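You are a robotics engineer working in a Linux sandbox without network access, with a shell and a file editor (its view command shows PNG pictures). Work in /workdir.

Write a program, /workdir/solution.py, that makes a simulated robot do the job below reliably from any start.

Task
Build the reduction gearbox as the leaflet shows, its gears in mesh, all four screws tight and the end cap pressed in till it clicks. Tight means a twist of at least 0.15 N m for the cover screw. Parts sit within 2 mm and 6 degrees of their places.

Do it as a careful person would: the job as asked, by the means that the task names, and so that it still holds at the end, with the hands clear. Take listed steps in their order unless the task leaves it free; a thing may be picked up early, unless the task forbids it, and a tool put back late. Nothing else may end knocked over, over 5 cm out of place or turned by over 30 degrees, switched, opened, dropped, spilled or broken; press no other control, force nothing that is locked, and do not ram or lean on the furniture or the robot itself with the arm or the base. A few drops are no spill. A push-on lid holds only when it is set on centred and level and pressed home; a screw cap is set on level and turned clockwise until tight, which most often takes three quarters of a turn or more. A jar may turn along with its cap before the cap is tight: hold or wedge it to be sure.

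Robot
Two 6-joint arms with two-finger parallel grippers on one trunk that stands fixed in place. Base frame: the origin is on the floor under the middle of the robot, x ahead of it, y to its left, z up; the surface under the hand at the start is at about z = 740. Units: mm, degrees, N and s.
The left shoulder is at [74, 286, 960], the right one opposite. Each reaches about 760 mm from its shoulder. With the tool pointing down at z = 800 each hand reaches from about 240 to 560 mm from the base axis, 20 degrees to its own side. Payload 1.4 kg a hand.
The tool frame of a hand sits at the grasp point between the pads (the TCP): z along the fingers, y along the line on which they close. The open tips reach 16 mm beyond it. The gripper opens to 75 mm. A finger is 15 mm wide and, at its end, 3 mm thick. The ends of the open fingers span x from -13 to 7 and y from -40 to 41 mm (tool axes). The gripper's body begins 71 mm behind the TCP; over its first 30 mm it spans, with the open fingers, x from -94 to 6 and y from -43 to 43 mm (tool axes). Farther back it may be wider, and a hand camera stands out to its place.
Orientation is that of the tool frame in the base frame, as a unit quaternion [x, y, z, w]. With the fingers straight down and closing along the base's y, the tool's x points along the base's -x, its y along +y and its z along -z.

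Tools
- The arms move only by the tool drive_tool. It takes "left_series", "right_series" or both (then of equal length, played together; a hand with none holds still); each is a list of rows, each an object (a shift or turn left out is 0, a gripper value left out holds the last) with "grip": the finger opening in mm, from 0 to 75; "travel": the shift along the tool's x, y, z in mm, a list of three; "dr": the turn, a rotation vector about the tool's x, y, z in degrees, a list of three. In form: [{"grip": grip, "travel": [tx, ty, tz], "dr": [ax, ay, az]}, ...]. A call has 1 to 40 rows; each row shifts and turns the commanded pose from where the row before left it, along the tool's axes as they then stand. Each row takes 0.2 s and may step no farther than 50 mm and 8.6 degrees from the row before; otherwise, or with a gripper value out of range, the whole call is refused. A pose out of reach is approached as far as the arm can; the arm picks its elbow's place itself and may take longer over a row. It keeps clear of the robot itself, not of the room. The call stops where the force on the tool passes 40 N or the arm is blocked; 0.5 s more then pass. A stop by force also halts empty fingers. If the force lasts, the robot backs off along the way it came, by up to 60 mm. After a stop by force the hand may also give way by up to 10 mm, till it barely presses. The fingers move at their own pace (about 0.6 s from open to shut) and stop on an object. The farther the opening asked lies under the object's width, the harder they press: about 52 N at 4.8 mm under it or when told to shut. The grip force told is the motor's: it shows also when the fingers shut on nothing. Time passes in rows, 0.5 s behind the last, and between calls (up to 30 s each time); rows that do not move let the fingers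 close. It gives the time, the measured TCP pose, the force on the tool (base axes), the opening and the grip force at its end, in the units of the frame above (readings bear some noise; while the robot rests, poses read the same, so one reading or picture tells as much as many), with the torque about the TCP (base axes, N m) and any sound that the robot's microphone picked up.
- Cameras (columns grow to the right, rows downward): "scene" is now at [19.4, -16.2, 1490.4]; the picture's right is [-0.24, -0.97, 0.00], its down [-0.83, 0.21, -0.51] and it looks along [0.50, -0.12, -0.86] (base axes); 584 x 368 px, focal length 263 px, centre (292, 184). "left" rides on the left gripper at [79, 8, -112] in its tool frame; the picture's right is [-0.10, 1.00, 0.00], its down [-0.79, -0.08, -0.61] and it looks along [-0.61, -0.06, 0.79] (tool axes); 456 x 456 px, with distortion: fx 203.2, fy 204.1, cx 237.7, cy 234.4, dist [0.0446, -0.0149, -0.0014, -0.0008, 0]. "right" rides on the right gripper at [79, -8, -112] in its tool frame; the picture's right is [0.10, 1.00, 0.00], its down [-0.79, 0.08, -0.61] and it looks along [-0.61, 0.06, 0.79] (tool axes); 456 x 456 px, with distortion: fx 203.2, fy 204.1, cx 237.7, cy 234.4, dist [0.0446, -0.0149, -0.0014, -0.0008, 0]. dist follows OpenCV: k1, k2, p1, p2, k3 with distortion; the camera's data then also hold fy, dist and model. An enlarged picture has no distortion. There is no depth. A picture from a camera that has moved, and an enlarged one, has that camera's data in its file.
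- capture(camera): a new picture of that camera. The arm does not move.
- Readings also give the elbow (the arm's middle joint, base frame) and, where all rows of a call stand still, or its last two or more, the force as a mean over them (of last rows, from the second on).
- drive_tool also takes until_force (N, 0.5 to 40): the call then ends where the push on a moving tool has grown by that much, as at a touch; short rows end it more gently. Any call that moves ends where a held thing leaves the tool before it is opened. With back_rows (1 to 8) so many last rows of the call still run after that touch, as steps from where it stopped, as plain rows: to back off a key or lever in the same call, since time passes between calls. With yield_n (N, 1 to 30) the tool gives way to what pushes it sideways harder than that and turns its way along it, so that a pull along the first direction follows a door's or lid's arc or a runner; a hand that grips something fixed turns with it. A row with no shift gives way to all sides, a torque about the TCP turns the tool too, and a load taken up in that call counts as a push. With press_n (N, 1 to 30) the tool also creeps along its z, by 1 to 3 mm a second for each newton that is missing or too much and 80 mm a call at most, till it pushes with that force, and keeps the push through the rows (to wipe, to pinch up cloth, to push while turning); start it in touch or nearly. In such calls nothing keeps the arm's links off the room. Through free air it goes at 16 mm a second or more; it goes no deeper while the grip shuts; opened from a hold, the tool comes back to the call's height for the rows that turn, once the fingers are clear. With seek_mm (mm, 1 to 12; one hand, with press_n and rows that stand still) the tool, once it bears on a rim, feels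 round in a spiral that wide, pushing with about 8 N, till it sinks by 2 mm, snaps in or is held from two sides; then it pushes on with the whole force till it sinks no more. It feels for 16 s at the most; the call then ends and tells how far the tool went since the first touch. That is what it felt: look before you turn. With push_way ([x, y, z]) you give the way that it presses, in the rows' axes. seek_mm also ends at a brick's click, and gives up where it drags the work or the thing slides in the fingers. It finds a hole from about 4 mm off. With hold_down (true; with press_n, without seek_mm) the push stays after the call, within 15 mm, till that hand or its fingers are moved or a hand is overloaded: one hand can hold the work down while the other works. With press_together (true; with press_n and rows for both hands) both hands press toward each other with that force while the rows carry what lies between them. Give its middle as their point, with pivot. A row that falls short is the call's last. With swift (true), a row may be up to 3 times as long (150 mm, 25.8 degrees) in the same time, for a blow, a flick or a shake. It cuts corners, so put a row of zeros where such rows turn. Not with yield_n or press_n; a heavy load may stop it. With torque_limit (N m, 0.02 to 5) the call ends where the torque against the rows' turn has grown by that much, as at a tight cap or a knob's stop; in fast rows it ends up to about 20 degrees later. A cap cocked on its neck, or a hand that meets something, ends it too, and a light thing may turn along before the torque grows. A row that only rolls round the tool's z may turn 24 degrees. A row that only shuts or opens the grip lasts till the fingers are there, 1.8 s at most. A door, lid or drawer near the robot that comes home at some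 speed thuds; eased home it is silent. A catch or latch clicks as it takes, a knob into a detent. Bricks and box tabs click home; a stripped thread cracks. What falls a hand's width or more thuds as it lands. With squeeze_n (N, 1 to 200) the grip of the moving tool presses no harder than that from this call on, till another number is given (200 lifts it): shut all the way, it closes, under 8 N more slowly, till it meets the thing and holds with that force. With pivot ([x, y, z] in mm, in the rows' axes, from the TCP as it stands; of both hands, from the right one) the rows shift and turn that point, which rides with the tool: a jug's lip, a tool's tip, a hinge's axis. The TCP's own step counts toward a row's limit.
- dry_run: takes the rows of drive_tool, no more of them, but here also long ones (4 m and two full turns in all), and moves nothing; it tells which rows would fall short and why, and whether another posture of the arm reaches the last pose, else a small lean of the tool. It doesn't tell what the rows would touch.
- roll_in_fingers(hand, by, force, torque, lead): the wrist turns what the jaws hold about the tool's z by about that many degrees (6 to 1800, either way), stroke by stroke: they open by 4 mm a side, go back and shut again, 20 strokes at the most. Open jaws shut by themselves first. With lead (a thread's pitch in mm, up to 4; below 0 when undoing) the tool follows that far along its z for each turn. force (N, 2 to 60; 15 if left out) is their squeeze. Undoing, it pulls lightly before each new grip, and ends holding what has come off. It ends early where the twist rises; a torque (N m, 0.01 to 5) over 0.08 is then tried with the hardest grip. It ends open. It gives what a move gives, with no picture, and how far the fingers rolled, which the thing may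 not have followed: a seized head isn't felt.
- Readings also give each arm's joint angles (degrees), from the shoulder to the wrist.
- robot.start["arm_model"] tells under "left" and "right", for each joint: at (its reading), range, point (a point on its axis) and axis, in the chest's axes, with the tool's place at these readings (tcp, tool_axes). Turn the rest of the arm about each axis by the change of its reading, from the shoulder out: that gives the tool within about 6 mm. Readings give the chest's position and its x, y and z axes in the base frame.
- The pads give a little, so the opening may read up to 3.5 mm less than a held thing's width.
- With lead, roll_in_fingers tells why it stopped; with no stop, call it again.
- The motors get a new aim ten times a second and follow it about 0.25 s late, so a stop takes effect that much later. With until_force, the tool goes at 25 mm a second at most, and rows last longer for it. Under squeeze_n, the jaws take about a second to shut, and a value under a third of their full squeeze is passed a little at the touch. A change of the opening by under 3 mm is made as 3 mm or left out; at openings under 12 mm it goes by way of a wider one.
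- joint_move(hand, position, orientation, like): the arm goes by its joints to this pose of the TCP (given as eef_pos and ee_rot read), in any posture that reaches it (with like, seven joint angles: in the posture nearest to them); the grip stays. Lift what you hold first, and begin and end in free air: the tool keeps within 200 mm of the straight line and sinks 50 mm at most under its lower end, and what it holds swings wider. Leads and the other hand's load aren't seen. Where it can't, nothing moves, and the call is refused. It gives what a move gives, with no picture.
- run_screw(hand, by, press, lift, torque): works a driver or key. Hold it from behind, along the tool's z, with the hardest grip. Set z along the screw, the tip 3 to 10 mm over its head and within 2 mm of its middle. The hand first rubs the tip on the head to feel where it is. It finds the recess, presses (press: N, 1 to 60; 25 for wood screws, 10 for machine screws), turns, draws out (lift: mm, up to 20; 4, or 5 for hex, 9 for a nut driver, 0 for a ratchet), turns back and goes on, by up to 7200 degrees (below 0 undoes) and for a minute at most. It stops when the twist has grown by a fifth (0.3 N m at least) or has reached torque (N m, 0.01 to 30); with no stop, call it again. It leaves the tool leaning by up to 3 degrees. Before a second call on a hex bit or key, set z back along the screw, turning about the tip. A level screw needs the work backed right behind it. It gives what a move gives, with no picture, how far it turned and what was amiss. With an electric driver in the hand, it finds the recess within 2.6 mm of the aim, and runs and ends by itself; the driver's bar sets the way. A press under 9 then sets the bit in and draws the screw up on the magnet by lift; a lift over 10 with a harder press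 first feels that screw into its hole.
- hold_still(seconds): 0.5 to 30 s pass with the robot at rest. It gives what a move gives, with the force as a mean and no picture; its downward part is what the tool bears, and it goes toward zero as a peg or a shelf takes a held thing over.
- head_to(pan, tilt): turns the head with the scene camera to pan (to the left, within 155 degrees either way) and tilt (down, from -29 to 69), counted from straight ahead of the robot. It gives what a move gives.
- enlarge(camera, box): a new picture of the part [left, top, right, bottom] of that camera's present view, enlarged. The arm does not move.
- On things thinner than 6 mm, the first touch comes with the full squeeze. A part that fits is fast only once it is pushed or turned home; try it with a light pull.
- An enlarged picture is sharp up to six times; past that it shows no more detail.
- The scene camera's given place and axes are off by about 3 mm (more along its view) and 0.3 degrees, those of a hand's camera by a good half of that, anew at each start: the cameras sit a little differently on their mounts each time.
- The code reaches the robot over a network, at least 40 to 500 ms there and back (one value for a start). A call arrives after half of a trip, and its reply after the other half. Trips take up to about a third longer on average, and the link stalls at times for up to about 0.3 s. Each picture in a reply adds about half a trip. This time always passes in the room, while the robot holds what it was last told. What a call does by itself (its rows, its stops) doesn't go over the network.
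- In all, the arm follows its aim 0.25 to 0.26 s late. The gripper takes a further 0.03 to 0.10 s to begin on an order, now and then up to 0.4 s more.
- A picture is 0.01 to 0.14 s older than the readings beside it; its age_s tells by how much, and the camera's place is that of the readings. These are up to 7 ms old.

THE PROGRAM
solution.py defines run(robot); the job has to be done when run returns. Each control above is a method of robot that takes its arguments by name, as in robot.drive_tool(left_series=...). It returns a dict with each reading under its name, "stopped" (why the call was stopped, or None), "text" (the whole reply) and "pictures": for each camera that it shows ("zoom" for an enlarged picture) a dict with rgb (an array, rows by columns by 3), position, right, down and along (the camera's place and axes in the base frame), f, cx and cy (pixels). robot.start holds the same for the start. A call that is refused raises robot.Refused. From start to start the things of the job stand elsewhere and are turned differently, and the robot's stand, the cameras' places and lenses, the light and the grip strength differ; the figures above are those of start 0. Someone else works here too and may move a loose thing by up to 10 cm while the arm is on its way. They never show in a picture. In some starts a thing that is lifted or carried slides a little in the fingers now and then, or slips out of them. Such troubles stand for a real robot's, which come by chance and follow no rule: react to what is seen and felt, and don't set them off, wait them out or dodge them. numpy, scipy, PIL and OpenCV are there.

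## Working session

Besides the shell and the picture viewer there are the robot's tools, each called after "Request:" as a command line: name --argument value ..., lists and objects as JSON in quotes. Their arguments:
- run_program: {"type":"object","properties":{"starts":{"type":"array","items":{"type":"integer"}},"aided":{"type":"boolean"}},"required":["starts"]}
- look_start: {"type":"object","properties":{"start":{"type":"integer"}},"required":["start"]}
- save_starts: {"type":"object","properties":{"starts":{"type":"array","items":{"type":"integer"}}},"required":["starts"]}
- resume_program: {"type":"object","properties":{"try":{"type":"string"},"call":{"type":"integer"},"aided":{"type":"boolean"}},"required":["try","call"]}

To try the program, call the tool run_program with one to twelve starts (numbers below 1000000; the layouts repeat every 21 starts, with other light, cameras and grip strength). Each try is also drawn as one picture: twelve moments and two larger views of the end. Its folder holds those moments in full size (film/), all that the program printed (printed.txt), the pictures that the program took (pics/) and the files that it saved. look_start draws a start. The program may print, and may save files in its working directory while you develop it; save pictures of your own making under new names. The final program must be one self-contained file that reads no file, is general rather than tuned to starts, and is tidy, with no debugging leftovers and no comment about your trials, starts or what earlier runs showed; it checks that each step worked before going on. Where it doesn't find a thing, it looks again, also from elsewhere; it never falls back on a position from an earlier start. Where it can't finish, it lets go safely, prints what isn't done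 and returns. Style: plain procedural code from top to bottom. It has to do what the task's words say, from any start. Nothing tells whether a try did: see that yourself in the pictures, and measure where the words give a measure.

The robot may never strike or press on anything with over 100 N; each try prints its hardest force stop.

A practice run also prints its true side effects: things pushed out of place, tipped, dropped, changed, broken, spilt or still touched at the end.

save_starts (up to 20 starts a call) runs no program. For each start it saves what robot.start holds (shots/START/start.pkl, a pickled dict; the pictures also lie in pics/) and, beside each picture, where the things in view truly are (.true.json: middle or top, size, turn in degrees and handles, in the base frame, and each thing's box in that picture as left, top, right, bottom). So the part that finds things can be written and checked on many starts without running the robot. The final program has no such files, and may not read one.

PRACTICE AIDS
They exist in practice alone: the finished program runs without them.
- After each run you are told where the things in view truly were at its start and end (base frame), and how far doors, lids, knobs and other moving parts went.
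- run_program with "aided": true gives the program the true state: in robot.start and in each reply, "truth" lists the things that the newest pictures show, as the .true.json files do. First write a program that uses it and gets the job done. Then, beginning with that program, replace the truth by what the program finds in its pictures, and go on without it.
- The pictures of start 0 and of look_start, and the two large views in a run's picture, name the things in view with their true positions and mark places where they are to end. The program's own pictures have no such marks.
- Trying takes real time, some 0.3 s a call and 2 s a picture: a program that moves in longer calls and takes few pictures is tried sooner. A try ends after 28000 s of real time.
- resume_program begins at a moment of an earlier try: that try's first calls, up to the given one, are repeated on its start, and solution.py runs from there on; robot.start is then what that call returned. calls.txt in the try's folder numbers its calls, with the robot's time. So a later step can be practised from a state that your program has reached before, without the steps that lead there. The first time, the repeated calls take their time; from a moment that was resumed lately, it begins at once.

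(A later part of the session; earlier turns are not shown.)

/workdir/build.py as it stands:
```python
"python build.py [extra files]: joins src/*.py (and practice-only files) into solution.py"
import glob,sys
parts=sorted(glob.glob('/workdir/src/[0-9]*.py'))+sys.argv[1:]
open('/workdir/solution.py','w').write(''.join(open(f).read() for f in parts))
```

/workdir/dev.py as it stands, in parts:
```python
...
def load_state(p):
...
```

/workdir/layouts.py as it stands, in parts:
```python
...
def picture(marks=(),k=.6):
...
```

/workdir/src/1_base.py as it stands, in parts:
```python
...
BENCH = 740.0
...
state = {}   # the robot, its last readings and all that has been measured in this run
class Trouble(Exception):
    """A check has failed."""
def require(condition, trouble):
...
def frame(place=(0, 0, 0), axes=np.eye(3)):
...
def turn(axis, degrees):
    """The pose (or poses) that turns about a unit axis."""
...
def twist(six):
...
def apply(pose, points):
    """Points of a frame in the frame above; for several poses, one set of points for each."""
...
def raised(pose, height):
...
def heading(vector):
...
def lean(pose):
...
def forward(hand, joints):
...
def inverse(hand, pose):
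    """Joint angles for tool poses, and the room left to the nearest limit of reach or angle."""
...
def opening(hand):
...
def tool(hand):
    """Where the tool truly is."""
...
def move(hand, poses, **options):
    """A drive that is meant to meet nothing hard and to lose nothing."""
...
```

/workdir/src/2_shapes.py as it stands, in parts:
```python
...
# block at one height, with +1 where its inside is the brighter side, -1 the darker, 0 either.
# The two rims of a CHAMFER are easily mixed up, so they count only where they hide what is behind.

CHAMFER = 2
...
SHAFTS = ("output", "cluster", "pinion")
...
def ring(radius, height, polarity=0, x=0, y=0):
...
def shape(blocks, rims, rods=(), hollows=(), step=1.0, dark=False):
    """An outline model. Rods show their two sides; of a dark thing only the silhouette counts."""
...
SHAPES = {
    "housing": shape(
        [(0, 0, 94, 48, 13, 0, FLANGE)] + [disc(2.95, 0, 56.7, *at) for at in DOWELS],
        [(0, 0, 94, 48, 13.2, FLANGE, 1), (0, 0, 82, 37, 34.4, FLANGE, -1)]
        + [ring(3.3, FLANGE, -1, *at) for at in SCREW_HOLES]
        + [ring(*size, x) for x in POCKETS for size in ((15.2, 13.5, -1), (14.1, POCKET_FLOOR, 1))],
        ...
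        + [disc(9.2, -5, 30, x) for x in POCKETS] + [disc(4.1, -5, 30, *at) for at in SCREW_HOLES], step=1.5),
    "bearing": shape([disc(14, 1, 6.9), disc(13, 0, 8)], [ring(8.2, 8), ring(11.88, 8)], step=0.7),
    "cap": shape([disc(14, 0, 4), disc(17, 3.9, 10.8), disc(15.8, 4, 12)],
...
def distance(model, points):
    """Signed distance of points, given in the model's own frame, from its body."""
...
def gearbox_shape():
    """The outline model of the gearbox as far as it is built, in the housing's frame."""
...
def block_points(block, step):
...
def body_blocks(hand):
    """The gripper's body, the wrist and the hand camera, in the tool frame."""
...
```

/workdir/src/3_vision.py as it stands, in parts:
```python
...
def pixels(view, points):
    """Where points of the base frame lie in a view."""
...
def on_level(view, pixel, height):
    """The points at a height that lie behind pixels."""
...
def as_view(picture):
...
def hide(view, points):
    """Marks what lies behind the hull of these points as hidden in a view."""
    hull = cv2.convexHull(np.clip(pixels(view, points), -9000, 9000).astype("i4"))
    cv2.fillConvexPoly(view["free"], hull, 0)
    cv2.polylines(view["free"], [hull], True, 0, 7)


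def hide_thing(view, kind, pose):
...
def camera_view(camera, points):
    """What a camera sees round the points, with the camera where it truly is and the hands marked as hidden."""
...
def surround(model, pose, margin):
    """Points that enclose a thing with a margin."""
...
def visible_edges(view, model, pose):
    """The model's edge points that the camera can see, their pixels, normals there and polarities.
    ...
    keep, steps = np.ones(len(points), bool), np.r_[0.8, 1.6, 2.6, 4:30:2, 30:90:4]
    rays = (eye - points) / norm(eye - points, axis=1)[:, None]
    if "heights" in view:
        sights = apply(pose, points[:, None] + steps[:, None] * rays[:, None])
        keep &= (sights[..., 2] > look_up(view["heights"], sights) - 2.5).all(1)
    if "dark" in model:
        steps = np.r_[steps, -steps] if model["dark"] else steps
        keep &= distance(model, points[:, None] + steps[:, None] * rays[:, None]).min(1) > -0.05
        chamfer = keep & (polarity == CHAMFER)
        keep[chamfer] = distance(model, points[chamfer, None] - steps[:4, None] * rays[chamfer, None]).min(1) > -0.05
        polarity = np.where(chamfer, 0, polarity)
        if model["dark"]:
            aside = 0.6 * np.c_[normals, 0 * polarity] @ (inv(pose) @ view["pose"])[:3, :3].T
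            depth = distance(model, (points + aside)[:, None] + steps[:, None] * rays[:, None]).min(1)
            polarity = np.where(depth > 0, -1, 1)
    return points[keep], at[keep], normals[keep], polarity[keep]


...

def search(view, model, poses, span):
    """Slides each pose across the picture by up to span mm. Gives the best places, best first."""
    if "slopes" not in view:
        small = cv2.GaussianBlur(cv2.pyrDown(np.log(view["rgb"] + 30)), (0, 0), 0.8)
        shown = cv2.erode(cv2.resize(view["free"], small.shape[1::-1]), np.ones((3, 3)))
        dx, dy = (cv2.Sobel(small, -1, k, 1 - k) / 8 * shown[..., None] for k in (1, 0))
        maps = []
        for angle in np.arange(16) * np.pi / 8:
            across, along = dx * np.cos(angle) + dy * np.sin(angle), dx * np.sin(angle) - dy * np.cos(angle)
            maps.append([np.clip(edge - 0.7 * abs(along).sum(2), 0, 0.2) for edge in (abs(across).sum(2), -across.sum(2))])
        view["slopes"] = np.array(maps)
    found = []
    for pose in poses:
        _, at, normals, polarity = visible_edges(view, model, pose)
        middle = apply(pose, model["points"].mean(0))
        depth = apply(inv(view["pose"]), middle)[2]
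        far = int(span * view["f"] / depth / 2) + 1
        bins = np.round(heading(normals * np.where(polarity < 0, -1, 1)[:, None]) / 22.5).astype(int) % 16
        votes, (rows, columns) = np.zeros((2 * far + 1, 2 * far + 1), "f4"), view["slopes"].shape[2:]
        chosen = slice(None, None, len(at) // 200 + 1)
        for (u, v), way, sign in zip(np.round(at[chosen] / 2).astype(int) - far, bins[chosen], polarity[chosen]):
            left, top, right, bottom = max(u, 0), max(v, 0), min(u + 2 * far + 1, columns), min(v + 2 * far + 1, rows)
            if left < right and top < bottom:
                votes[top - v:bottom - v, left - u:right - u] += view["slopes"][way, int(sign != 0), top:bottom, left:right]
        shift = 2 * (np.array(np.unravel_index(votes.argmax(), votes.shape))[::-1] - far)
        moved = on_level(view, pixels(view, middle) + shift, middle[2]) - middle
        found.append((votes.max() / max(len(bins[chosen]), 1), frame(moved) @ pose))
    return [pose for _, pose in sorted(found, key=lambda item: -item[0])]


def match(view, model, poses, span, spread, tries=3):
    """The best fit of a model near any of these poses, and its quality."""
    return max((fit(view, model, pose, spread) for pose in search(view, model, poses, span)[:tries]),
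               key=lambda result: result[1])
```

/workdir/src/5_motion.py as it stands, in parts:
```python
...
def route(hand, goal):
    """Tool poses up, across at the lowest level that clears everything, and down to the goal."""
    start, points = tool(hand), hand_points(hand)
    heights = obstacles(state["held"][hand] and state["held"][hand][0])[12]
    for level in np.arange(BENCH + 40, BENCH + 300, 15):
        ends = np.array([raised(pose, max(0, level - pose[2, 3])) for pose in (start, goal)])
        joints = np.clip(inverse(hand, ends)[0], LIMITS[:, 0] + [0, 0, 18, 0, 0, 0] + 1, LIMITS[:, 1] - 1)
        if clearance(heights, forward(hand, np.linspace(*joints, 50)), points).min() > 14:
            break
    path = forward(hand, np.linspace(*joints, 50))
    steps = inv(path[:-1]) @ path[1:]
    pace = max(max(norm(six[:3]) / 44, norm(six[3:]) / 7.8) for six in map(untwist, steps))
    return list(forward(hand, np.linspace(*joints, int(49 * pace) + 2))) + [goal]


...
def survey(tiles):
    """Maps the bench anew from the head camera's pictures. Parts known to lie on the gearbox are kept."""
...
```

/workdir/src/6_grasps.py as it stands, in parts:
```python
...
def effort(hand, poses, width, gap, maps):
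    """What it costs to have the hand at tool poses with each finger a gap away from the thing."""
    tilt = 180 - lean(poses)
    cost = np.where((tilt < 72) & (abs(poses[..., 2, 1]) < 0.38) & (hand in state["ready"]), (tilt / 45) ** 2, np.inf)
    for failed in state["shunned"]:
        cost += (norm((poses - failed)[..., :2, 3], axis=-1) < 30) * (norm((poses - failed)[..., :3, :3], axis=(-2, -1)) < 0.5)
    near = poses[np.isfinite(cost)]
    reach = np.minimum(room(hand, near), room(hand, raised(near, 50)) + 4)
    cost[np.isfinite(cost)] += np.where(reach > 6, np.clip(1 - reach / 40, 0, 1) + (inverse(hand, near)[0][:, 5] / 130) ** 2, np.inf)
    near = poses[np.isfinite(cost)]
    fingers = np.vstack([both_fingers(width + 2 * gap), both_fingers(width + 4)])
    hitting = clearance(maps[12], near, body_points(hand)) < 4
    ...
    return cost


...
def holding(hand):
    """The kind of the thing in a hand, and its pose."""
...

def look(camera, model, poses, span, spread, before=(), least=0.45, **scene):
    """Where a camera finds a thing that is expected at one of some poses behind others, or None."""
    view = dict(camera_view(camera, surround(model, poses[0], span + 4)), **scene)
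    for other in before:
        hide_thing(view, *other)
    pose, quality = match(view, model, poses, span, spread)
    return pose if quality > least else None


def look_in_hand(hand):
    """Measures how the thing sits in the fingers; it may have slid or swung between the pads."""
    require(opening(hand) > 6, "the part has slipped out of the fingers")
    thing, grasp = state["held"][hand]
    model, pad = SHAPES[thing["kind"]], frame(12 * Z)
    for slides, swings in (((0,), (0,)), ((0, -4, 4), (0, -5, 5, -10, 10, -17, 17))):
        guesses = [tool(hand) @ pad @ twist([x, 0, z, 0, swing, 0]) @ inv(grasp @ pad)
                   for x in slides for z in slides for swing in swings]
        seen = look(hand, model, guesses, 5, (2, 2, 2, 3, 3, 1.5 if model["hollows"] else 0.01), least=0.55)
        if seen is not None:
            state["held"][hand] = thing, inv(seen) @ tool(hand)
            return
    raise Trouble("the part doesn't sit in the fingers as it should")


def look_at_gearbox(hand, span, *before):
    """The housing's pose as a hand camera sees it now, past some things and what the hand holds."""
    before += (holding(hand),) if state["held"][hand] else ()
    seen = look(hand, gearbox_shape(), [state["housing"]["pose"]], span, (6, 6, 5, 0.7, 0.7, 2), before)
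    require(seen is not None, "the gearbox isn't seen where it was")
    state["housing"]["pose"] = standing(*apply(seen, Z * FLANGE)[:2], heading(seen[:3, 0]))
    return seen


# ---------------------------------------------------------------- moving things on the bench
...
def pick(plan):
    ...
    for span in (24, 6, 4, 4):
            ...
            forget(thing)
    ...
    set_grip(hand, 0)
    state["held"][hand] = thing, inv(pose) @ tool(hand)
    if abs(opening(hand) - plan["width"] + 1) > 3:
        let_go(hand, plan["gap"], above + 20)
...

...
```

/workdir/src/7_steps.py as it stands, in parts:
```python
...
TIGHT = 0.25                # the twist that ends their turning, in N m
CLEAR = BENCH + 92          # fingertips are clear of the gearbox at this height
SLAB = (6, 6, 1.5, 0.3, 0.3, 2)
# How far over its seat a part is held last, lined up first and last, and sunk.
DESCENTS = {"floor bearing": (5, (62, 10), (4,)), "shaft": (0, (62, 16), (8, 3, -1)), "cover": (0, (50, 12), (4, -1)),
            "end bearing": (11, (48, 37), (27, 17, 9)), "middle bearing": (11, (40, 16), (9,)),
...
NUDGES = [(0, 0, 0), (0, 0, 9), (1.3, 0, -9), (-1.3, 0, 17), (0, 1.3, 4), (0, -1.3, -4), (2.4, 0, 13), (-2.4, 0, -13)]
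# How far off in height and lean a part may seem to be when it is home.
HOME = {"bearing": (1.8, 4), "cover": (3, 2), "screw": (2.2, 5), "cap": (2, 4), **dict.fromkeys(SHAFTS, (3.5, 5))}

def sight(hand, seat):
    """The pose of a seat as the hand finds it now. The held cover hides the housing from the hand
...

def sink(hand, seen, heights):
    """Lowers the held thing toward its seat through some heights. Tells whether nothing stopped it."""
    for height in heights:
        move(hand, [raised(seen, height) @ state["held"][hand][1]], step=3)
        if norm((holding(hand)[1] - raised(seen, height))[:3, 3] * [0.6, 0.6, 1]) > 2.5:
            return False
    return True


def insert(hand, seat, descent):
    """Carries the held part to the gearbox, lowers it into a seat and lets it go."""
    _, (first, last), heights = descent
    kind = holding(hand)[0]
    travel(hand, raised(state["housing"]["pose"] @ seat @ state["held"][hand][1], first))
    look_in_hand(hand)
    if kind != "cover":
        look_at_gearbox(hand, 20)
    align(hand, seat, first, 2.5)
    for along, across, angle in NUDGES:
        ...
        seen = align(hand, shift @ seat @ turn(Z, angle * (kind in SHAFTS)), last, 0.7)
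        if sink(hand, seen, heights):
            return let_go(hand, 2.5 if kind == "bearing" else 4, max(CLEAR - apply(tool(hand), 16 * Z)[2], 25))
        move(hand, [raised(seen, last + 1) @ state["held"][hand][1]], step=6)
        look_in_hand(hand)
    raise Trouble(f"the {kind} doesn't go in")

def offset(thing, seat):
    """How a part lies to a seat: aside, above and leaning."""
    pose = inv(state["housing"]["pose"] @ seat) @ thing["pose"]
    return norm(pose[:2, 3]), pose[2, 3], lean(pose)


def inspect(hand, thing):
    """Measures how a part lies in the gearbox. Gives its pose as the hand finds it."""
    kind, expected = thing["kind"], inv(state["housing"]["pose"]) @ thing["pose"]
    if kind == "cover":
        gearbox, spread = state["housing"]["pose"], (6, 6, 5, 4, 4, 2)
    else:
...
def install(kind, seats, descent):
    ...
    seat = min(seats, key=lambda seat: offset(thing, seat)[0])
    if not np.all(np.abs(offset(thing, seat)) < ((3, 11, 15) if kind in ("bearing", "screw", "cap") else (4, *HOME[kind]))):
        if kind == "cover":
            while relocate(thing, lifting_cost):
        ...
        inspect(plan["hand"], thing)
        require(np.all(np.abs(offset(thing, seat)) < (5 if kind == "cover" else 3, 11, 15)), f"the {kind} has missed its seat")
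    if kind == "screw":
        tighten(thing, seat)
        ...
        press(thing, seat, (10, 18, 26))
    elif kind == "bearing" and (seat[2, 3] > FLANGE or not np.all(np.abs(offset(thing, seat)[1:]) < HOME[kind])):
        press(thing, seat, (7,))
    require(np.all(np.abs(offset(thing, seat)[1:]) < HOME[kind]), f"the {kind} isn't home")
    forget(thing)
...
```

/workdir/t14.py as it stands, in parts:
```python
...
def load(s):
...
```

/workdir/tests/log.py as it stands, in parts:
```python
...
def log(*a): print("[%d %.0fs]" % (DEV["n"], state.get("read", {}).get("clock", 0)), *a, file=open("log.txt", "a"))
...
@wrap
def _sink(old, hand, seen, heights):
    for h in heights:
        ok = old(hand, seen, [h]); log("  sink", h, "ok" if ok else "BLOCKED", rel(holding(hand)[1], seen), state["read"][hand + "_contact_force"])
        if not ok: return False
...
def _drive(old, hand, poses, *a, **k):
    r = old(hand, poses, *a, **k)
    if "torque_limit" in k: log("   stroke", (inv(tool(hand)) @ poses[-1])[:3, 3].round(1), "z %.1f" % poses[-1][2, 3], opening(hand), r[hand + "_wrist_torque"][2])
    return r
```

```bash
cd /workdir; cp -r src src_bak2; cat > ed.py <<'E'
"sub(file, old, new): exact single replacement in src/"
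import glob
def sub(n,old,new):
    f=glob.glob('/workdir/src/%s_*.py'%n)[0] if isinstance(n,int) else n
    s=open(f).read();assert s.count(old)==1,(f,s.count(old),old[:60]);open(f,'w').write(s.replace(old,new))
def between(n,a,b,new):
    f=glob.glob('/workdir/src/%s_*.py'%n)[0] if isinstance(n,int) else n
    s=open(f).read();assert s.count(a)==1,(f,s.count(a),a);i=s.index(a);j=s.index(b,i+1) if b else len(s);open(f,'w').write(s[:i]+new+s[j:])
E
cat > e1.py <<'E'
from ed import *
sub(2,'[ring(8.2, 8), ring(11.88, 8)]','[ring(8.42, 8), ring(11.74, 8)]')
sub(2,"# The two rims of a CHAMFER are easily mixed up, so they count only where they hide what is behind.","# The two rims of a CHAMFER are easily mixed up, so in sharp views they count only where they hide what is behind.")
sub(3,'''    cv2.polylines(view["free"], [hull], True, 0, 7)
''','''    cv2.polylines(view["free"], [hull], True, 0, 7)
    view.pop("slopes", None)
''')
sub(3,'''        chamfer = keep & (polarity == CHAMFER)
''','''        chamfer = keep & (polarity == CHAMFER) & (view["f"] > norm(eye))
''')
sub(3,'''        polarity = np.where(chamfer, 0, polarity)
''','''        polarity = np.where(polarity == CHAMFER, 0, polarity)
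''')
between(3,'def search(view','def match(','''def slope_maps(view):
    """At half size, how plainly the picture has an edge of each of 16 directions, with either polarity or its own."""
    if "slopes" not in view:
        small = cv2.GaussianBlur(cv2.pyrDown(np.log(view["rgb"] + 30)), (0, 0), 0.8)
        shown = cv2.erode(cv2.resize(view["free"], small.shape[1::-1]), np.ones((3, 3)))
        dx, dy = (np.moveaxis(cv2.Sobel(small, -1, k, 1 - k), 2, 0) * shown / 8 for k in (1, 0))
        maps = []
        for angle in np.arange(8, dtype="f4") * np.pi / 8:
            across, along = dx * np.cos(angle) + dy * np.sin(angle), dx * np.sin(angle) - dy * np.cos(angle)
            maps.append(np.clip([abs(across).sum(0), -across.sum(0), across.sum(0)] - 0.7 * abs(along).sum(0), 0, 0.2))
        view["slopes"] = [(either, own) for either, own, _ in maps] + [(either, own) for either, _, own in maps]
    return view["slopes"]


def search(view, model, poses, span):
    """Slides each pose by up to span mm across and down the picture. Gives the best places, best first."""
    slopes, found = slope_maps(view), []
    rows, columns = slopes[0][0].shape
    for pose in poses:
        _, at, normals, polarity = visible_edges(view, model, pose)
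        middle = apply(pose, model["points"].mean(0))
        depth = apply(inv(view["pose"]), middle)[2]
        far = (np.full(2, span) * view["f"] / depth / 2).astype(int) + 1
        bins = np.round(heading(normals * np.where(polarity < 0, -1, 1)[:, None]) / 22.5).astype(int) % 16
        votes, chosen = np.zeros(2 * far[::-1] + 1, "f4"), slice(None, None, len(at) // 200 + 1)
        for (u, v), way, sign in zip(np.round(at[chosen] / 2).astype(int) - far, bins[chosen], polarity[chosen]):
            left, right = max(u, 0), min(u + votes.shape[1], columns)
            top, bottom = max(v, 0), min(v + votes.shape[0], rows)
            if left < right and top < bottom:
                votes[top - v:bottom - v, left - u:right - u] += slopes[way][int(sign != 0)][top:bottom, left:right]
        shift = 2 * (np.array(np.unravel_index(votes.argmax(), votes.shape))[::-1] - far)
        if view["pose"][2, 3] - middle[2] > depth / 2:
            moved = on_level(view, pixels(view, middle) + shift, middle[2]) - middle
        else:
            moved = view["pose"][:3, :2] @ shift * depth / view["f"]
        found.append((votes.max() / max(len(bins[chosen]), 1), frame(moved) @ pose))
    return [pose for _, pose in sorted(found, key=lambda item: -item[0])]


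''')
sub(6,'''    cost = np.where((tilt < 72) & (abs(poses[..., 2, 1]) < 0.38) & (hand in state["ready"]), (tilt / 45) ** 2, np.inf)
''','''    level, camera_up = abs(poses[..., 2, 1]) < 0.38, poses[..., 2, 0] > -0.73
    cost = np.where((tilt < 72) & level & camera_up & (hand in state["ready"]), (tilt / 45) ** 2, np.inf)
''')
between(6,'def look(camera','def look_at_gearbox','''def look(camera, model, poses, span, spread, before=(), least=0.45, **scene):
    """Where a camera finds a thing that is expected at one of some poses behind others, or None.
    A bearing is known by the red of its seal alone."""
    view = dict(camera_view(camera, surround(model, poses[0], np.max(span) + 6)), **scene)
    if model is SHAPES["bearing"]:
        view["rgb"] = np.maximum(view["rgb"] @ np.tile(np.float32([[2], [-1], [-1]]), 3), 0)
    for other in before:
        hide_thing(view, *other)
    pose, quality = match(view, model, poses, span, spread)
    return pose if quality > least else None


def look_in_hand(hand):
    """Measures how the thing sits in the fingers; it may have slid or swung between the pads.
    A screw that is seen along its axis shows only where its head is."""
    require(opening(hand) > 6, "the part has slipped out of the fingers")
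    thing, grasp = state["held"][hand]
    model, pad, eye = SHAPES[thing["kind"]], frame(12 * Z), (grasp @ state["mount"][hand])[:3, 3]
    spread = (2, 2, 2, 3, 3, 1.5 if model["hollows"] else 0.01)
    near = [(x, 0, 0, 0, 0, 0) for x in (0, -3, 3)]
    far = [(x, 0, z, 0, swing, 0) for x in (0, -4, 4) for z in (0, -4, 4, 8) for swing in (0, -5, 5, -10, 10, -17, 17)]
    if thing["kind"] == "screw" and norm(eye[:2]) < 0.4 * eye[2]:
        spread, far = (2, 2, 0.1, 0.1, 0.1, 0.01), [(x, 0, 0, 0, 0, 0) for x in (-1.5, 1.5, 5)]
    for slips in (near, far):
        guesses = [tool(hand) @ pad @ twist(slip) @ inv(grasp @ pad) for slip in slips]
        seen = look(hand, model, guesses, (1, 2.5), spread, least=0.5)
        if seen is not None:
            state["held"][hand] = thing, inv(seen) @ tool(hand)
            return
    raise Trouble("the part doesn't sit in the fingers as it should")


''')
sub(6,'''    state["held"][hand] = thing, inv(pose) @ tool(hand)
    if abs(''','''    centring = frame(Y * (inv(tool(hand)) @ pose @ grasp)[1, 3])
    state["held"][hand] = thing, inv(pose) @ tool(hand) @ centring
    if abs(''')
sub(7,'"floor bearing": (5, (62, 10), (4,))','"floor bearing": (5, (62, 10), (4.5,))')
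between(7,'def sink(hand','def insert(','''def sink(hand, seen, heights):
    """Lowers the held thing toward its seat through some heights. Where it is stopped, the hand wiggles
    it on a spiral, and a gear also to and fro. Tells whether it got down."""
    thing, grasp = state["held"][hand]
    for height in heights:
        aim = raised(seen, height)
        move(hand, [aim @ grasp], step=3)
        if (holding(hand)[1] - aim)[2, 3] > LAG:
            angles = np.radians(np.arange(1, 25) * 45)
            spiral = np.minimum(angles / 3, 3.5)[:, None] * np.c_[np.cos(angles), np.sin(angles), 0 * angles]
            turns = turn(Z, 13 * np.sin(angles / 2) * (thing["kind"] in SHAFTS))
            move(hand, [*(frame(spiral) @ aim @ turns @ grasp), aim @ grasp], start=aim @ grasp)
            if (holding(hand)[1] - aim)[2, 3] > LAG + 1.5:
                return False
    return True


''')
sub(7,'''CLEAR = BENCH + 92 ''','''LAG = 2.7                   # a part that stays so far over its aim has been stopped
CLEAR = BENCH + 92 ''')
between(7,'def offset(thing','def inspect(','''def offset(thing, seat):
    """How a part lies to a seat: aside, above and leaning."""
    pose = inv(state["housing"]["pose"] @ seat) @ thing["pose"]
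    return np.array([norm(pose[:2, 3]), pose[2, 3], lean(pose)])


def lies_in(thing, seat, tolerances):
    return np.all(offset(thing, seat) < tolerances[thing["kind"]]) and offset(thing, seat)[1] > -6


''')
between(7,'# How far off in height','def sight(','''# How far aside, above and leaning a part may seem to be when it is home, and when it has entered its seat.
HOME = {"bearing": (3, 1.6, 4), "cover": (5, 4, 2.5), "screw": (3, 2.2, 5), "cap": (3, 2, 4),
        **dict.fromkeys(SHAFTS, (4, 3.5, 5))}
ENTERED = {**HOME, **dict.fromkeys(("bearing", "screw", "cap"), (3, 11, 15))}


''')
sub(7,'''    if not np.all(np.abs(offset(thing, seat)) < ((3, 11, 15) if kind in ("bearing", "screw", "cap") else (4, *HOME[kind]))):
''','''    if not lies_in(thing, seat, ENTERED):
''')
sub(7,'''        require(np.all(np.abs(offset(thing, seat)) < (5 if kind == "cover" else 3, 11, 15)), f"the {kind} has missed its seat")
''','''        require(lies_in(thing, seat, ENTERED), f"the {kind} has missed its seat")
''')
sub(7,'''not np.all(np.abs(offset(thing, seat)[1:]) < HOME[kind])):''','''not lies_in(thing, seat, HOME)):''')
sub(7,'''    require(np.all(np.abs(offset(thing, seat)[1:]) < HOME[kind]), f"the {kind} isn't home")''','''    require(lies_in(thing, seat, HOME), f"the {kind} isn't home")''')
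sub('tests/log.py','''    r = old(hand, poses, *a, **k)
    if "torque_limit"''','''    if len(poses) == 25 and state["held"][hand]: log("   WIGGLE from", (tool(hand) - poses[-1])[:3, 3].round(1))
    r = old(hand, poses, *a, **k)
    if "torque_limit"''')
E
python e1.py; cat >> dev.py <<'E'
import json,os
def zoom_files(run):
    ns=[int(l.split()[0]) for l in open(run+'/calls.txt') if 'enlarge' in l];fs=sorted(glob.glob(run+'/pics/*_zoom.png'),key=lambda f:int(os.path.basename(f).split('_')[0]))
    return dict(zip(ns[::-1],fs[::-1]))
def saved_view(run,n):
    f=zoom_files('/workdir/runs/'+run.replace('_','_start'))[n];j=json.load(open(f[:-4]+'.json'));j['rgb']=cv2.imread(f)[:,:,::-1];return as_view(j)
E
cat runs/030_start42/pics/$(ls runs/030_start42/pics | grep json | tail -1) | head -c 600; cat > t28.py <<'E'
from dev import *
for run,step,n in (('030_42',8,355),('030_49',11,527),('030_49',12,640),('030_49',7,324),('030_56',7,236),('030_60',7,252)):
    load_state('%s/step%d'%(run,step));H=state['housing']['pose'];t=time.time()
    survey([saved_view(run,k) for k in range(n-5,n+1)])
    print(run,H[:2,3],heading(H[:3,0]).round(1),'->',state['housing']['pose'][:2,3],heading(state['housing']['pose'][:3,0]).round(1),'%.0fs'%(time.time()-t),[(t['kind'][:3],t['pose'][:2,3].round().tolist()) for t in state['things']])
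E
python t28.py
```

```text
{"position": [403.9, -128.3, 913.2], "right": [-0.145, 0.9794, -0.1407], "down": [0.6745, 0.2018, 0.7102], "along": [0.724, 0.0081, -0.6898], "f": 1048.2, "cx": 71.0, "cy": 562.9, "age_s": 0.04}030_42 [467.74 -58.37] 100.0 -> [468.47 -59.04] 99.6 9s [('hou', [468.0, -59.0]), ('bea', [683.0, 153.0]), ('bea', [463.0, 191.0]), ('cap', [388.0, -247.0]), ('scr', [593.0, -561.0]), ('scr', [510.0, -372.0]), ('scr', [377.0, -436.0]), ('scr', [477.0, -299.0])]
030_49 [473.51 -77.53] 103.2 -> [467.16 -84.14] 97.1 11s [('hou', [467.0, -84.0]), ('cap', [658.0, -189.0]), ('scr', [451.0, -261.0]), ('scr', [470.0, -427.0]), ('scr', [418.0, -342.0])]
030_49 [466.34 -84.17] 97.2 -> [466.76 -84.01] 97.2 12s [('hou', [467.0, -84.0]), ('cap', [658.0, -189.0]), ('scr', [470.0, -427.0]), ('scr', [384.0, -244.0])]
030_49 [474.12 -78.75] 103.8 -> [473.43 -76.66] 103.3 8s [('hou', [473.0, -77.0]), ('cov', [548.0, -299.0]), ('bea', [465.0, 261.0]), ('bea', [325.0, 232.0]), ('bea', [337.0, -89.0]), ('cap', [658.0, -189.0]), ('scr', [470.0, -427.0]), ('scr', [418.0, -342.0]), ('scr', [453.0, -313.0])]
030_56 [381.27 101.52] 93.4 -> [379.79 101.76] 92.7 9s [('hou', [380.0, 102.0]), ('cov', [659.0, -42.0]), ('bea', [462.0, 271.0]), ('bea', [377.0, 331.0]), ('bea', [601.0, 147.0]), ('cap', [563.0, -64.0]), ('scr', [346.0, -142.0]), ('scr', [365.0, -82.0]), ('scr', [474.0, -89.0]), ('scr', [531.0, -204.0])]
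030_60 [362.7  -56.28] 125.8 -> [359.62 -55.63] 125.7 8s [('hou', [360.0, -56.0]), ('cov', [598.0, -389.0]), ('bea', [661.0, 383.0]), ('bea', [313.0, 382.0]), ('bea', [397.0, 380.0]), ('cap', [528.0, -29.0]), ('scr', [343.0, -278.0]), ('scr', [534.0, -106.0]), ('scr', [467.0, -241.0]), ('scr', [577.0, -249.0])]
```

```bash
cd /workdir; grep -n "^\[5[0-4][0-9] " runs/030_start49/log.txt | cut -c1-170 | head -40; sed -n 508,522p runs/030_start49/calls.txt; ls runs/030_start49 runs/030_start49/film
```

```text
368:[500 753s]    look r screw q 0.32 None
369:[501 753s]    look r screw q 0.81 [ 0.3  0.1  4.1  0.  -3.6  0. ]
370:[502 753s]    look r gearbox q 0.87 [-0.3  0.7 -1.   0.3 -0.2 -0.1]
371:[503 753s]    look r gearbox q 0.83 [ 0.1  0.4 -0.9  0.5 -0.1  0. ]
372:[505 759s]    look r gearbox q 0.86 [ 1.8  2.6 -2.1  0.9 -0.1  0.2]
373:[505 759s]   aligned 34 [-1.72 -1.19 34.09] lean 0.4
374:[506 759s]    look r gearbox q 0.83 [ 0.   0.6 -2.1  0.7 -0.1 -0. ]
375:[508 763s]    look r gearbox q 0.87 [ 0.4 -0.8 -1.3  0.5 -0.1  0.2]
376:[508 763s]   aligned 19 [-0.07  0.46 20.  ] lean 0.3
377:[509 766s]   sink 12 ok [-0.42 -0.2  12.37] lean 0.1 [1.3, -1.5, 2.2]
378:[510 768s]   sink 8 BLOCKED [ 0.    0.01 11.94] lean 0.5 [0.1, -2.8, 5.7]
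379:[512 769s]    look r screw q 0.15 None
380:[513 769s]    look r screw q 0.14 None
381:[513 769s] TROUBLE the part doesn't sit in the fingers as it should < ['look_in_hand', 'insert', 'install', 'persist', 'run', 'run']
382:[513 769s]  SET DOWN [ 450. -261.  743.] lean 76
383:[515 777s]    look r screw q 0.39 None
384:[516 777s]    look r screw q 1.00 [ 3.9 -1.1 -4.  -2.  -9.1 -0.1]
385:[527 788s]  SURVEY 21s yaw 97.2 hou[467 -84] cap[ 658 -189] scr[ 439 -260]L76 scr[ 458 -429]L77 scr[ 426 -351]L79
386:[527 788s]  SCAN screw
387:[533 823s]  scanned [array([ 451., -261.,  743.]), array([ 418., -342.,  743.]), array([ 470., -427.,  743.]), array([ 507., -556.,  743.])]
388:[533 823s]  plan screw [ 451. -261.  743.] lean 76 right cost 2.83 final w 13 gap 6 tilts 34 -42 2.8s
389:[533 823s]  PICK screw right
390:[535 832s]    look r screw q 0.89 [ 1.8  2.3 -0.2  0.   0.7 -0. ]
391:[537 833s]    look r screw q 0.91 [ 0.3 -0.1  0.2 -0.1  0.5  0. ]
392:[539 835s]    look r screw q 0.91 [ 0.1 -1.   0.  -0.2  0.1  0. ]
393:[541 837s]    look r screw q 0.90 [-0.4 -0.9  0.1 -0.2  0.1 -0. ]
394:[543 840s]   picked 11.6 53.1 [-0.1 -0.5  0.2  0.1  0.2 -0.2]
395:[545 845s]    look r screw q 0.88 [-0.1  0.4  0.6 -0.6  1.   0. ]
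396:[546 845s]    look r gearbox q 0.84 [-1.7  2.4 -1.   0.7 -0.1 -0.2]
397:[547 845s]    look r gearbox q 0.82 [ 0.1  0.6 -0.9  0.7 -0.1  0. ]
398:[549 850s]    look r gearbox q 0.84 [ 0.3  1.3 -0.4  0.5 -0.2  0.1]
399:[549 850s]   aligned 34 [-0.43 -0.73 33.11] lean 0.4
508 763.3 s enlarge
509 766.2 s drive_tool
510 767.6 s drive_tool
511 769.0 s drive_tool
512 769.2 s enlarge
513 769.8 s enlarge
514 776.6 s drive_tool
515 776.9 s enlarge
516 777.5 s enlarge
517 779.5 s drive_tool
518 781.0 s drive_tool
519 782.2 s drive_tool
520 783.6 s drive_tool
521 787.7 s drive_tool
522 787.9 s enlarge
runs/030_start49:
calls.txt
film
film.png
fits.pkl
log.txt
pics
printed.txt
solution.py
step0.pkl.gz
step1.pkl.gz
step10.pkl.gz
step11.pkl.gz
step12.pkl.gz
step2.pkl.gz
step3.pkl.gz
step4.pkl.gz
step5.pkl.gz
step6.pkl.gz
step7.pkl.gz
step8.pkl.gz
step9.pkl.gz

runs/030_start49/film:
00_0s.png
01_58s.png
02_98s.png
03_164s.png
04_232s.png
05_326s.png
06_453s.png
07_622s.png
08_861s.png
09_1009s.png
10_1192s.png
11_1362s.png
```

```bash
cd /workdir; cat > t29.py <<'E'
from dev import *
load_state('030_49/step11');F=pickle.load(open('runs/030_start49/fits.pkl','rb'))
H=state['housing']['pose']
for n in (498,508,512,516,535):
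    x=[x for x in F if x[0]==n]
    if not x: continue
    T=x[0][2]@inv(state['mount']['right']);print(n,T[:3,3],'z',T[:3,2],'x',T[:3,0],'joints',inverse('right',T)[0])
    for b in body_blocks('right'):
        P=apply(T,block_points(b,3));print('   block',b,'dist %.0f'%distance(gearbox_shape(),apply(inv(H),P)).min())
    print('  cam in housing',apply(inv(H),x[0][2][:3,3]))
E
python t29.py
```

```text
508 [ 524.46 -154.66  823.62] z [ 0.01  0.63 -0.78] x [0.03 0.78 0.63] joints [ 0.83 54.35 76.42 47.68 51.21 93.25]
   block (-44, 0, 51, 44, 5, -100, -58) dist 48
   block (-44, 0, 36, 29, 5, -100, -58) dist 50
   block (-44, 0, 21, 14, 5, -100, -58) dist 52
   block (-44, 0, 32, 32, 32, -170, -100) dist 78
   block (85, -8, 15, 15, 2, -132, -102) dist 120
   block (35, 0, 45, 8, 2, -126, -112) dist 93
  cam in housing [-92.17 -25.03 215.61]
512 [ 524.94 -154.68  817.24] z [ 0.02  0.62 -0.79] x [0.03 0.78 0.62] joints [ 0.96 54.55 77.32 45.89 51.78 93.69]
   block (-44, 0, 51, 44, 5, -100, -58) dist 45
   block (-44, 0, 36, 29, 5, -100, -58) dist 46
   block (-44, 0, 21, 14, 5, -100, -58) dist 48
   block (-44, 0, 32, 32, 32, -170, -100) dist 75
   block (85, -8, 15, 15, 2, -132, -102) dist 114
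   block (35, 0, 45, 8, 2, -126, -112) dist 90
  cam in housing [-90.81 -24.82 209.25]
516 [ 426.84 -261.61  773.44] z [ 0.61  0.   -0.79] x [-0.79 -0.01 -0.61] joints [  7.3   22.79 138.21 -18.18  94.41   5.5 ]
   block (-44, 0, 51, 44, 5, -100, -58) dist 50
   block (-44, 0, 36, 29, 5, -100, -58) dist 59
   block (-44, 0, 21, 14, 5, -100, -58) dist 72
   block (-44, 0, 32, 32, 32, -170, -100) dist 79
   block (85, -8, 15, 15, 2, -132, -102) dist 162
   block (35, 0, 45, 8, 2, -126, -112) dist 115
  cam in housing [-146.27  212.2    71.73]
535 [ 425.98 -255.91  805.2 ] z [ 0.56 -0.07 -0.83] x [-0.82  0.07 -0.56] joints [  9.67  17.45 132.69  -3.37  99.33  11.85]
   block (-44, 0, 51, 44, 5, -100, -58) dist 59
   block (-44, 0, 36, 29, 5, -100, -58) dist 65
   block (-44, 0, 21, 14, 5, -100, -58) dist 73
   block (-44, 0, 32, 32, 32, -170, -100) dist 98
   block (85, -8, 15, 15, 2, -132, -102) dist 151
   block (35, 0, 45, 8, 2, -126, -112) dist 105
  cam in housing [-128.43  206.61  110.28]
```

View /workdir/runs/030_start49/film/09_1009s.png

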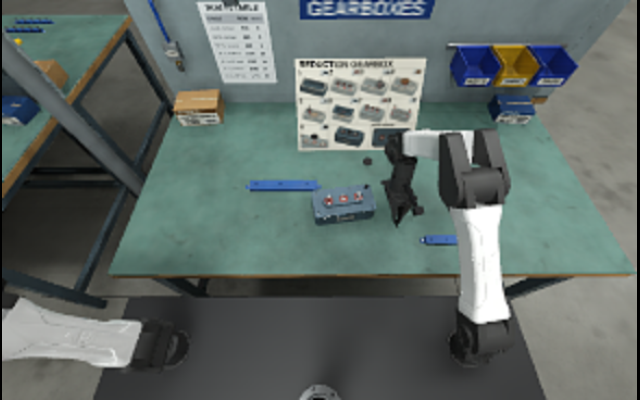

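```bash
cd /workdir; cat > e2.py <<'E'
from ed import *
sub(5,'''    return list(forward(hand, np.linspace(*joints, int(49 * pace) + 2))) + [goal]
''','''    path = forward(hand, np.linspace(*joints, int(49 * pace) + 2))
    return [path[0], *path, path[-1], goal]
''')
sub(5,'''"""Tool poses up, across at the lowest level that clears everything, and down to the goal."""''','''"""Tool poses up, across at the lowest level that clears everything, and down to the goal, with a halt at each corner."""''')
sub(7,'''            if (holding(hand)[1] - aim)[2, 3] > LAG + 1.5:
                return False
''','''            if (holding(hand)[1] - aim)[2, 3] > LAG + 1.5:
                move(hand, [raised(seen, back) @ grasp], step=6, start=aim @ grasp)
                return False
''')
sub(7,'def sink(hand, seen, heights):','def sink(hand, seen, heights, back):')
sub(7,'''it on a spiral, and a gear also to and fro. Tells whether it got down."""''','''it on a spiral, and a gear also to and fro. Tells whether it got down; if not, it is lifted back."""''')
sub(7,'''        if sink(hand, seen, heights):''','''        if sink(hand, seen, heights, last + 2):''')
sub(7,'''        move(hand, [raised(seen, last + 1) @ state["held"][hand][1]], step=6)
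''','')
sub('tests/log.py','''def _sink(old, hand, seen, heights):
    for h in heights:
        ok = old(hand, seen, [h]);''','''def _sink(old, hand, seen, heights, back):
    for h in heights:
        ok = old(hand, seen, [h], back);''')
E
python e2.py; python build.py tests/log.py; python -c "import solution"
```

```text
(no output)
```

Request:
run_program --starts '[63,70,77,81]'

```text
start 63: the program ran to its end; ended at 1320 s after 800 calls; force stops 0; side effects: none; picture: runs/031_start63/film.png
truly, at the start (base frame, mm): gearbox housing middle [469.0, -63.0, 769.0], turned 88.0 degrees; sealed bearing middle [578.0, -189.0, 744.0], turned 119.0 degrees; sealed bearing middle [444.0, 195.0, 744.0], turned 5.0 degrees; sealed bearing middle [559.0, 20.0, 744.0], turned 156.0 degrees; sealed bearing middle [667.0, 161.0, 744.0], turned 147.0 degrees; sealed bearing middle [376.0, -101.0, 744.0], turned -180.0 degrees; sealed bearing middle [343.0, 103.0, 744.0], turned -141.0 degrees; output shaft middle [454.0, 106.0, 780.0], turned 137.0 degrees; cluster gear shaft middle [637.0, -114.0, 768.0], turned 160.0 degrees; input pinion shaft middle [340.0, 192.0, 780.0], turned -163.0 degrees; gearbox cover middle [607.0, -382.0, 749.0], turned 105.0 degrees; end cap middle [376.0, -244.0, 746.0], turned -134.0 degrees; cover screw middle [461.0, -305.0, 745.0], turned 116.0 degrees; cover screw middle [493.0, -376.0, 745.0], turned 0.0 degrees; cover screw middle [377.0, -423.0, 745.0], turned 1.0 degrees; cover screw middle [591.0, -543.0, 745.0], turned -170.0 degrees
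truly, at the end (base frame, mm): gearbox housing middle [419.0, -45.0, 769.0], turned 88.0 degrees; sealed bearing middle [416.0, -90.0, 800.0], turned 3.0 degrees; sealed bearing middle [416.0, -90.0, 751.0], turned 125.0 degrees; sealed bearing middle [419.0, -45.0, 800.0], turned 140.0 degrees; sealed bearing middle [420.0, 0.0, 800.0], turned -138.0 degrees; sealed bearing middle [419.0, -45.0, 751.0], turned 170.0 degrees; output shaft middle [420.0, 0.0, 788.0], turned 99.0 degrees; cluster gear shaft middle [419.0, -45.0, 776.0], turned 172.0 degrees; input pinion shaft middle [416.0, -90.0, 788.0], turned -175.0 degrees; gearbox cover middle [418.0, -45.0, 799.0], turned -92.0 degrees; end cap middle [376.0, -244.0, 746.0], turned -134.0 degrees; cover screw middle [450.0, -126.0, 794.0], turned -122.0 degrees; cover screw middle [380.0, -124.0, 801.0], turned -76.0 degrees; cover screw middle [377.0, -423.0, 745.0], turned 1.0 degrees; cover screw middle [591.0, -543.0, 745.0], turned -170.0 degrees; red hex key middle [490.0, -490.0, 796.0], turned -90.0 degrees
Stopped because the screw can't be grasped where it lies. Not done: screw, screw, screw, end cap.

start 70: the program ran to its end; ended at 1569 s after 766 calls; force stops 1, the hardest at 40 N; side effects: none; picture: runs/031_start70/film.png
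truly, at the start (base frame, mm): gearbox housing middle [486.0, -152.0, 769.0], turned -103.0 degrees; sealed bearing middle [370.0, -7.0, 744.0], turned -110.0 degrees; sealed bearing middle [502.0, 108.0, 744.0], turned 61.0 degrees; sealed bearing middle [312.0, 62.0, 744.0], turned -163.0 degrees; sealed bearing middle [332.0, -83.0, 744.0], turned 28.0 degrees; sealed bearing middle [312.0, 237.0, 744.0], turned 97.0 degrees; sealed bearing middle [452.0, 269.0, 744.0], turned 116.0 degrees; output shaft middle [405.0, 86.0, 780.0], turned -178.0 degrees; cluster gear shaft middle [352.0, -96.0, 768.0], turned -64.0 degrees; input pinion shaft middle [584.0, 204.0, 780.0], turned -177.0 degrees; gearbox cover middle [554.0, -372.0, 749.0], turned 102.0 degrees; end cap middle [654.0, -175.0, 746.0], turned 133.0 degrees; cover screw middle [443.0, -300.0, 745.0], turned -74.0 degrees; cover screw middle [427.0, -343.0, 745.0], turned 79.0 degrees; cover screw middle [460.0, -419.0, 745.0], turned -43.0 degrees; red hex key middle [440.0, -490.0, 796.0], turned -90.0 degrees
truly, at the end (base frame, mm): gearbox housing middle [465.0, -57.0, 769.0], turned -72.0 degrees; sealed bearing middle [478.0, -100.0, 751.0], turned -94.0 degrees; sealed bearing middle [451.0, -15.0, 751.0], turned 38.0 degrees; sealed bearing middle [465.0, -58.0, 751.0], turned 165.0 degrees; sealed bearing middle [451.0, -14.0, 800.0], turned 71.0 degrees; sealed bearing middle [465.0, -57.0, 800.0], turned 72.0 degrees; output shaft middle [451.0, -14.0, 788.0], turned 170.0 degrees; gearbox cover middle [465.0, -57.0, 799.0], turned -72.0 degrees; end cap middle [654.0, -175.0, 746.0], turned 133.0 degrees; cover screw middle [506.0, -535.0, 745.0], turned -97.0 degrees; red hex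 key middle [440.0, -490.0, 796.0], turned -90.0 degrees
Stopped because the screw can't be grasped where it lies. Not done: screw, end cap.

start 77: the program ran to its end; ended at 1034 s after 680 calls; force stops 0; side effects: none; picture: runs/031_start77/film.png
truly, at the start (base frame, mm): gearbox housing middle [380.0, 93.0, 769.0], turned -89.0 degrees; sealed bearing middle [548.0, 143.0, 744.0], turned -40.0 degrees; sealed bearing middle [486.0, 18.0, 744.0], turned 74.0 degrees; sealed bearing middle [468.0, 260.0, 744.0], turned -33.0 degrees; sealed bearing middle [485.0, 69.0, 744.0], turned -77.0 degrees; sealed bearing middle [384.0, 322.0, 744.0], turned 75.0 degrees; sealed bearing middle [604.0, 133.0, 744.0], turned 98.0 degrees; output shaft middle [427.0, 492.0, 780.0], turned -99.0 degrees; input pinion shaft middle [655.0, 193.0, 780.0], turned 80.0 degrees; gearbox cover middle [655.0, -59.0, 749.0], turned 86.0 degrees; end cap middle [559.0, -77.0, 746.0], turned 104.0 degrees; cover screw middle [480.0, -106.0, 745.0], turned 100.0 degrees; cover screw middle [349.0, -87.0, 745.0], turned -67.0 degrees; cover screw middle [330.0, -142.0, 745.0], turned -93.0 degrees; cover screw middle [532.0, -210.0, 745.0], turned 166.0 degrees; red hex key middle [490.0, -290.0, 796.0], turned -90.0 degrees
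truly, at the end (base frame, mm): gearbox housing middle [380.0, 93.0, 769.0], turned -89.0 degrees; sealed bearing middle [380.0, 138.0, 751.0], turned -50.0 degrees; sealed bearing middle [380.0, 93.0, 751.0], turned 91.0 degrees; sealed bearing middle [381.0, 48.0, 800.0], turned -75.0 degrees; sealed bearing middle [381.0, 48.0, 751.0], turned -88.0 degrees; sealed bearing middle [380.0, 138.0, 800.0], turned 46.0 degrees; sealed bearing middle [380.0, 93.0, 800.0], turned 84.0 degrees; output shaft middle [380.0, 138.0, 788.0], turned -146.0 degrees; input pinion shaft middle [381.0, 48.0, 788.0], turned 63.0 degrees; gearbox cover middle [380.0, 93.0, 799.0], turned 91.0 degrees; end cap middle [466.0, -435.0, 746.0], turned 59.0 degrees; cover screw middle [414.0, 174.0, 794.0], turned -145.0 degrees; cover screw middle [417.0, 14.0, 794.0], turned -169.0 degrees; cover screw middle [347.0, 12.0, 794.0], turned -172.0 degrees; cover screw middle [532.0, -210.0, 745.0], turned 166.0 degrees
Stopped because the screw can't be grasped where it lies. Not done: screw, end cap.

start 81: the program ran to its end; ended at 1160 s after 732 calls; force stops 0; side effects: none; picture: runs/031_start81/film.png
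truly, at the start (base frame, mm): gearbox housing middle [359.0, -50.0, 769.0], turned 128.0 degrees; sealed bearing middle [465.0, 222.0, 744.0], turned -69.0 degrees; sealed bearing middle [299.0, 315.0, 744.0], turned -117.0 degrees; sealed bearing middle [295.0, 384.0, 744.0], turned -148.0 degrees; sealed bearing middle [378.0, 386.0, 744.0], turned 60.0 degrees; sealed bearing middle [384.0, 148.0, 744.0], turned 145.0 degrees; output shaft middle [381.0, 244.0, 780.0], turned -155.0 degrees; cluster gear shaft middle [634.0, 268.0, 768.0], turned -78.0 degrees; input pinion shaft middle [445.0, 470.0, 780.0], turned 155.0 degrees; gearbox cover middle [611.0, -375.0, 749.0], turned 95.0 degrees; end cap middle [526.0, -17.0, 746.0], turned -105.0 degrees; cover screw middle [530.0, -82.0, 745.0], turned -116.0 degrees; cover screw middle [471.0, -219.0, 745.0], turned -135.0 degrees; cover screw middle [350.0, -272.0, 756.0], turned -90.0 degrees; cover screw middle [594.0, -236.0, 745.0], turned 118.0 degrees; red hex key middle [440.0, -340.0, 796.0], turned -90.0 degrees
truly, at the end (base frame, mm): gearbox housing middle [359.0, -50.0, 769.0], turned 128.0 degrees; sealed bearing middle [359.0, -49.0, 751.0], turned -107.0 degrees; sealed bearing middle [331.0, -14.0, 751.0], turned -171.0 degrees; sealed bearing middle [359.0, -49.0, 800.0], turned 139.0 degrees; sealed bearing middle [387.0, -85.0, 800.0], turned -10.0 degrees; sealed bearing middle [387.0, -85.0, 751.0], turned 121.0 degrees; sealed bearing middle [331.0, -14.0, 800.0], turned -51.0 degrees; output shaft middle [331.0, -14.0, 788.0], turned 165.0 degrees; cluster gear shaft middle [359.0, -49.0, 776.0], turned -116.0 degrees; input pinion shaft middle [387.0, -85.0, 788.0], turned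 89.0 degrees; gearbox cover middle [359.0, -49.0, 799.0], turned -52.0 degrees; end cap middle [359.0, -49.0, 810.0], turned -98.0 degrees; cover screw middle [436.0, -91.0, 794.0], turned 26.0 degrees; cover screw middle [337.0, 35.0, 794.0], turned 174.0 degrees; cover screw middle [282.0, -8.0, 794.0], turned 87.0 degrees; red hex key middle [440.0, -340.0, 796.0], turned -90.0 degrees
```

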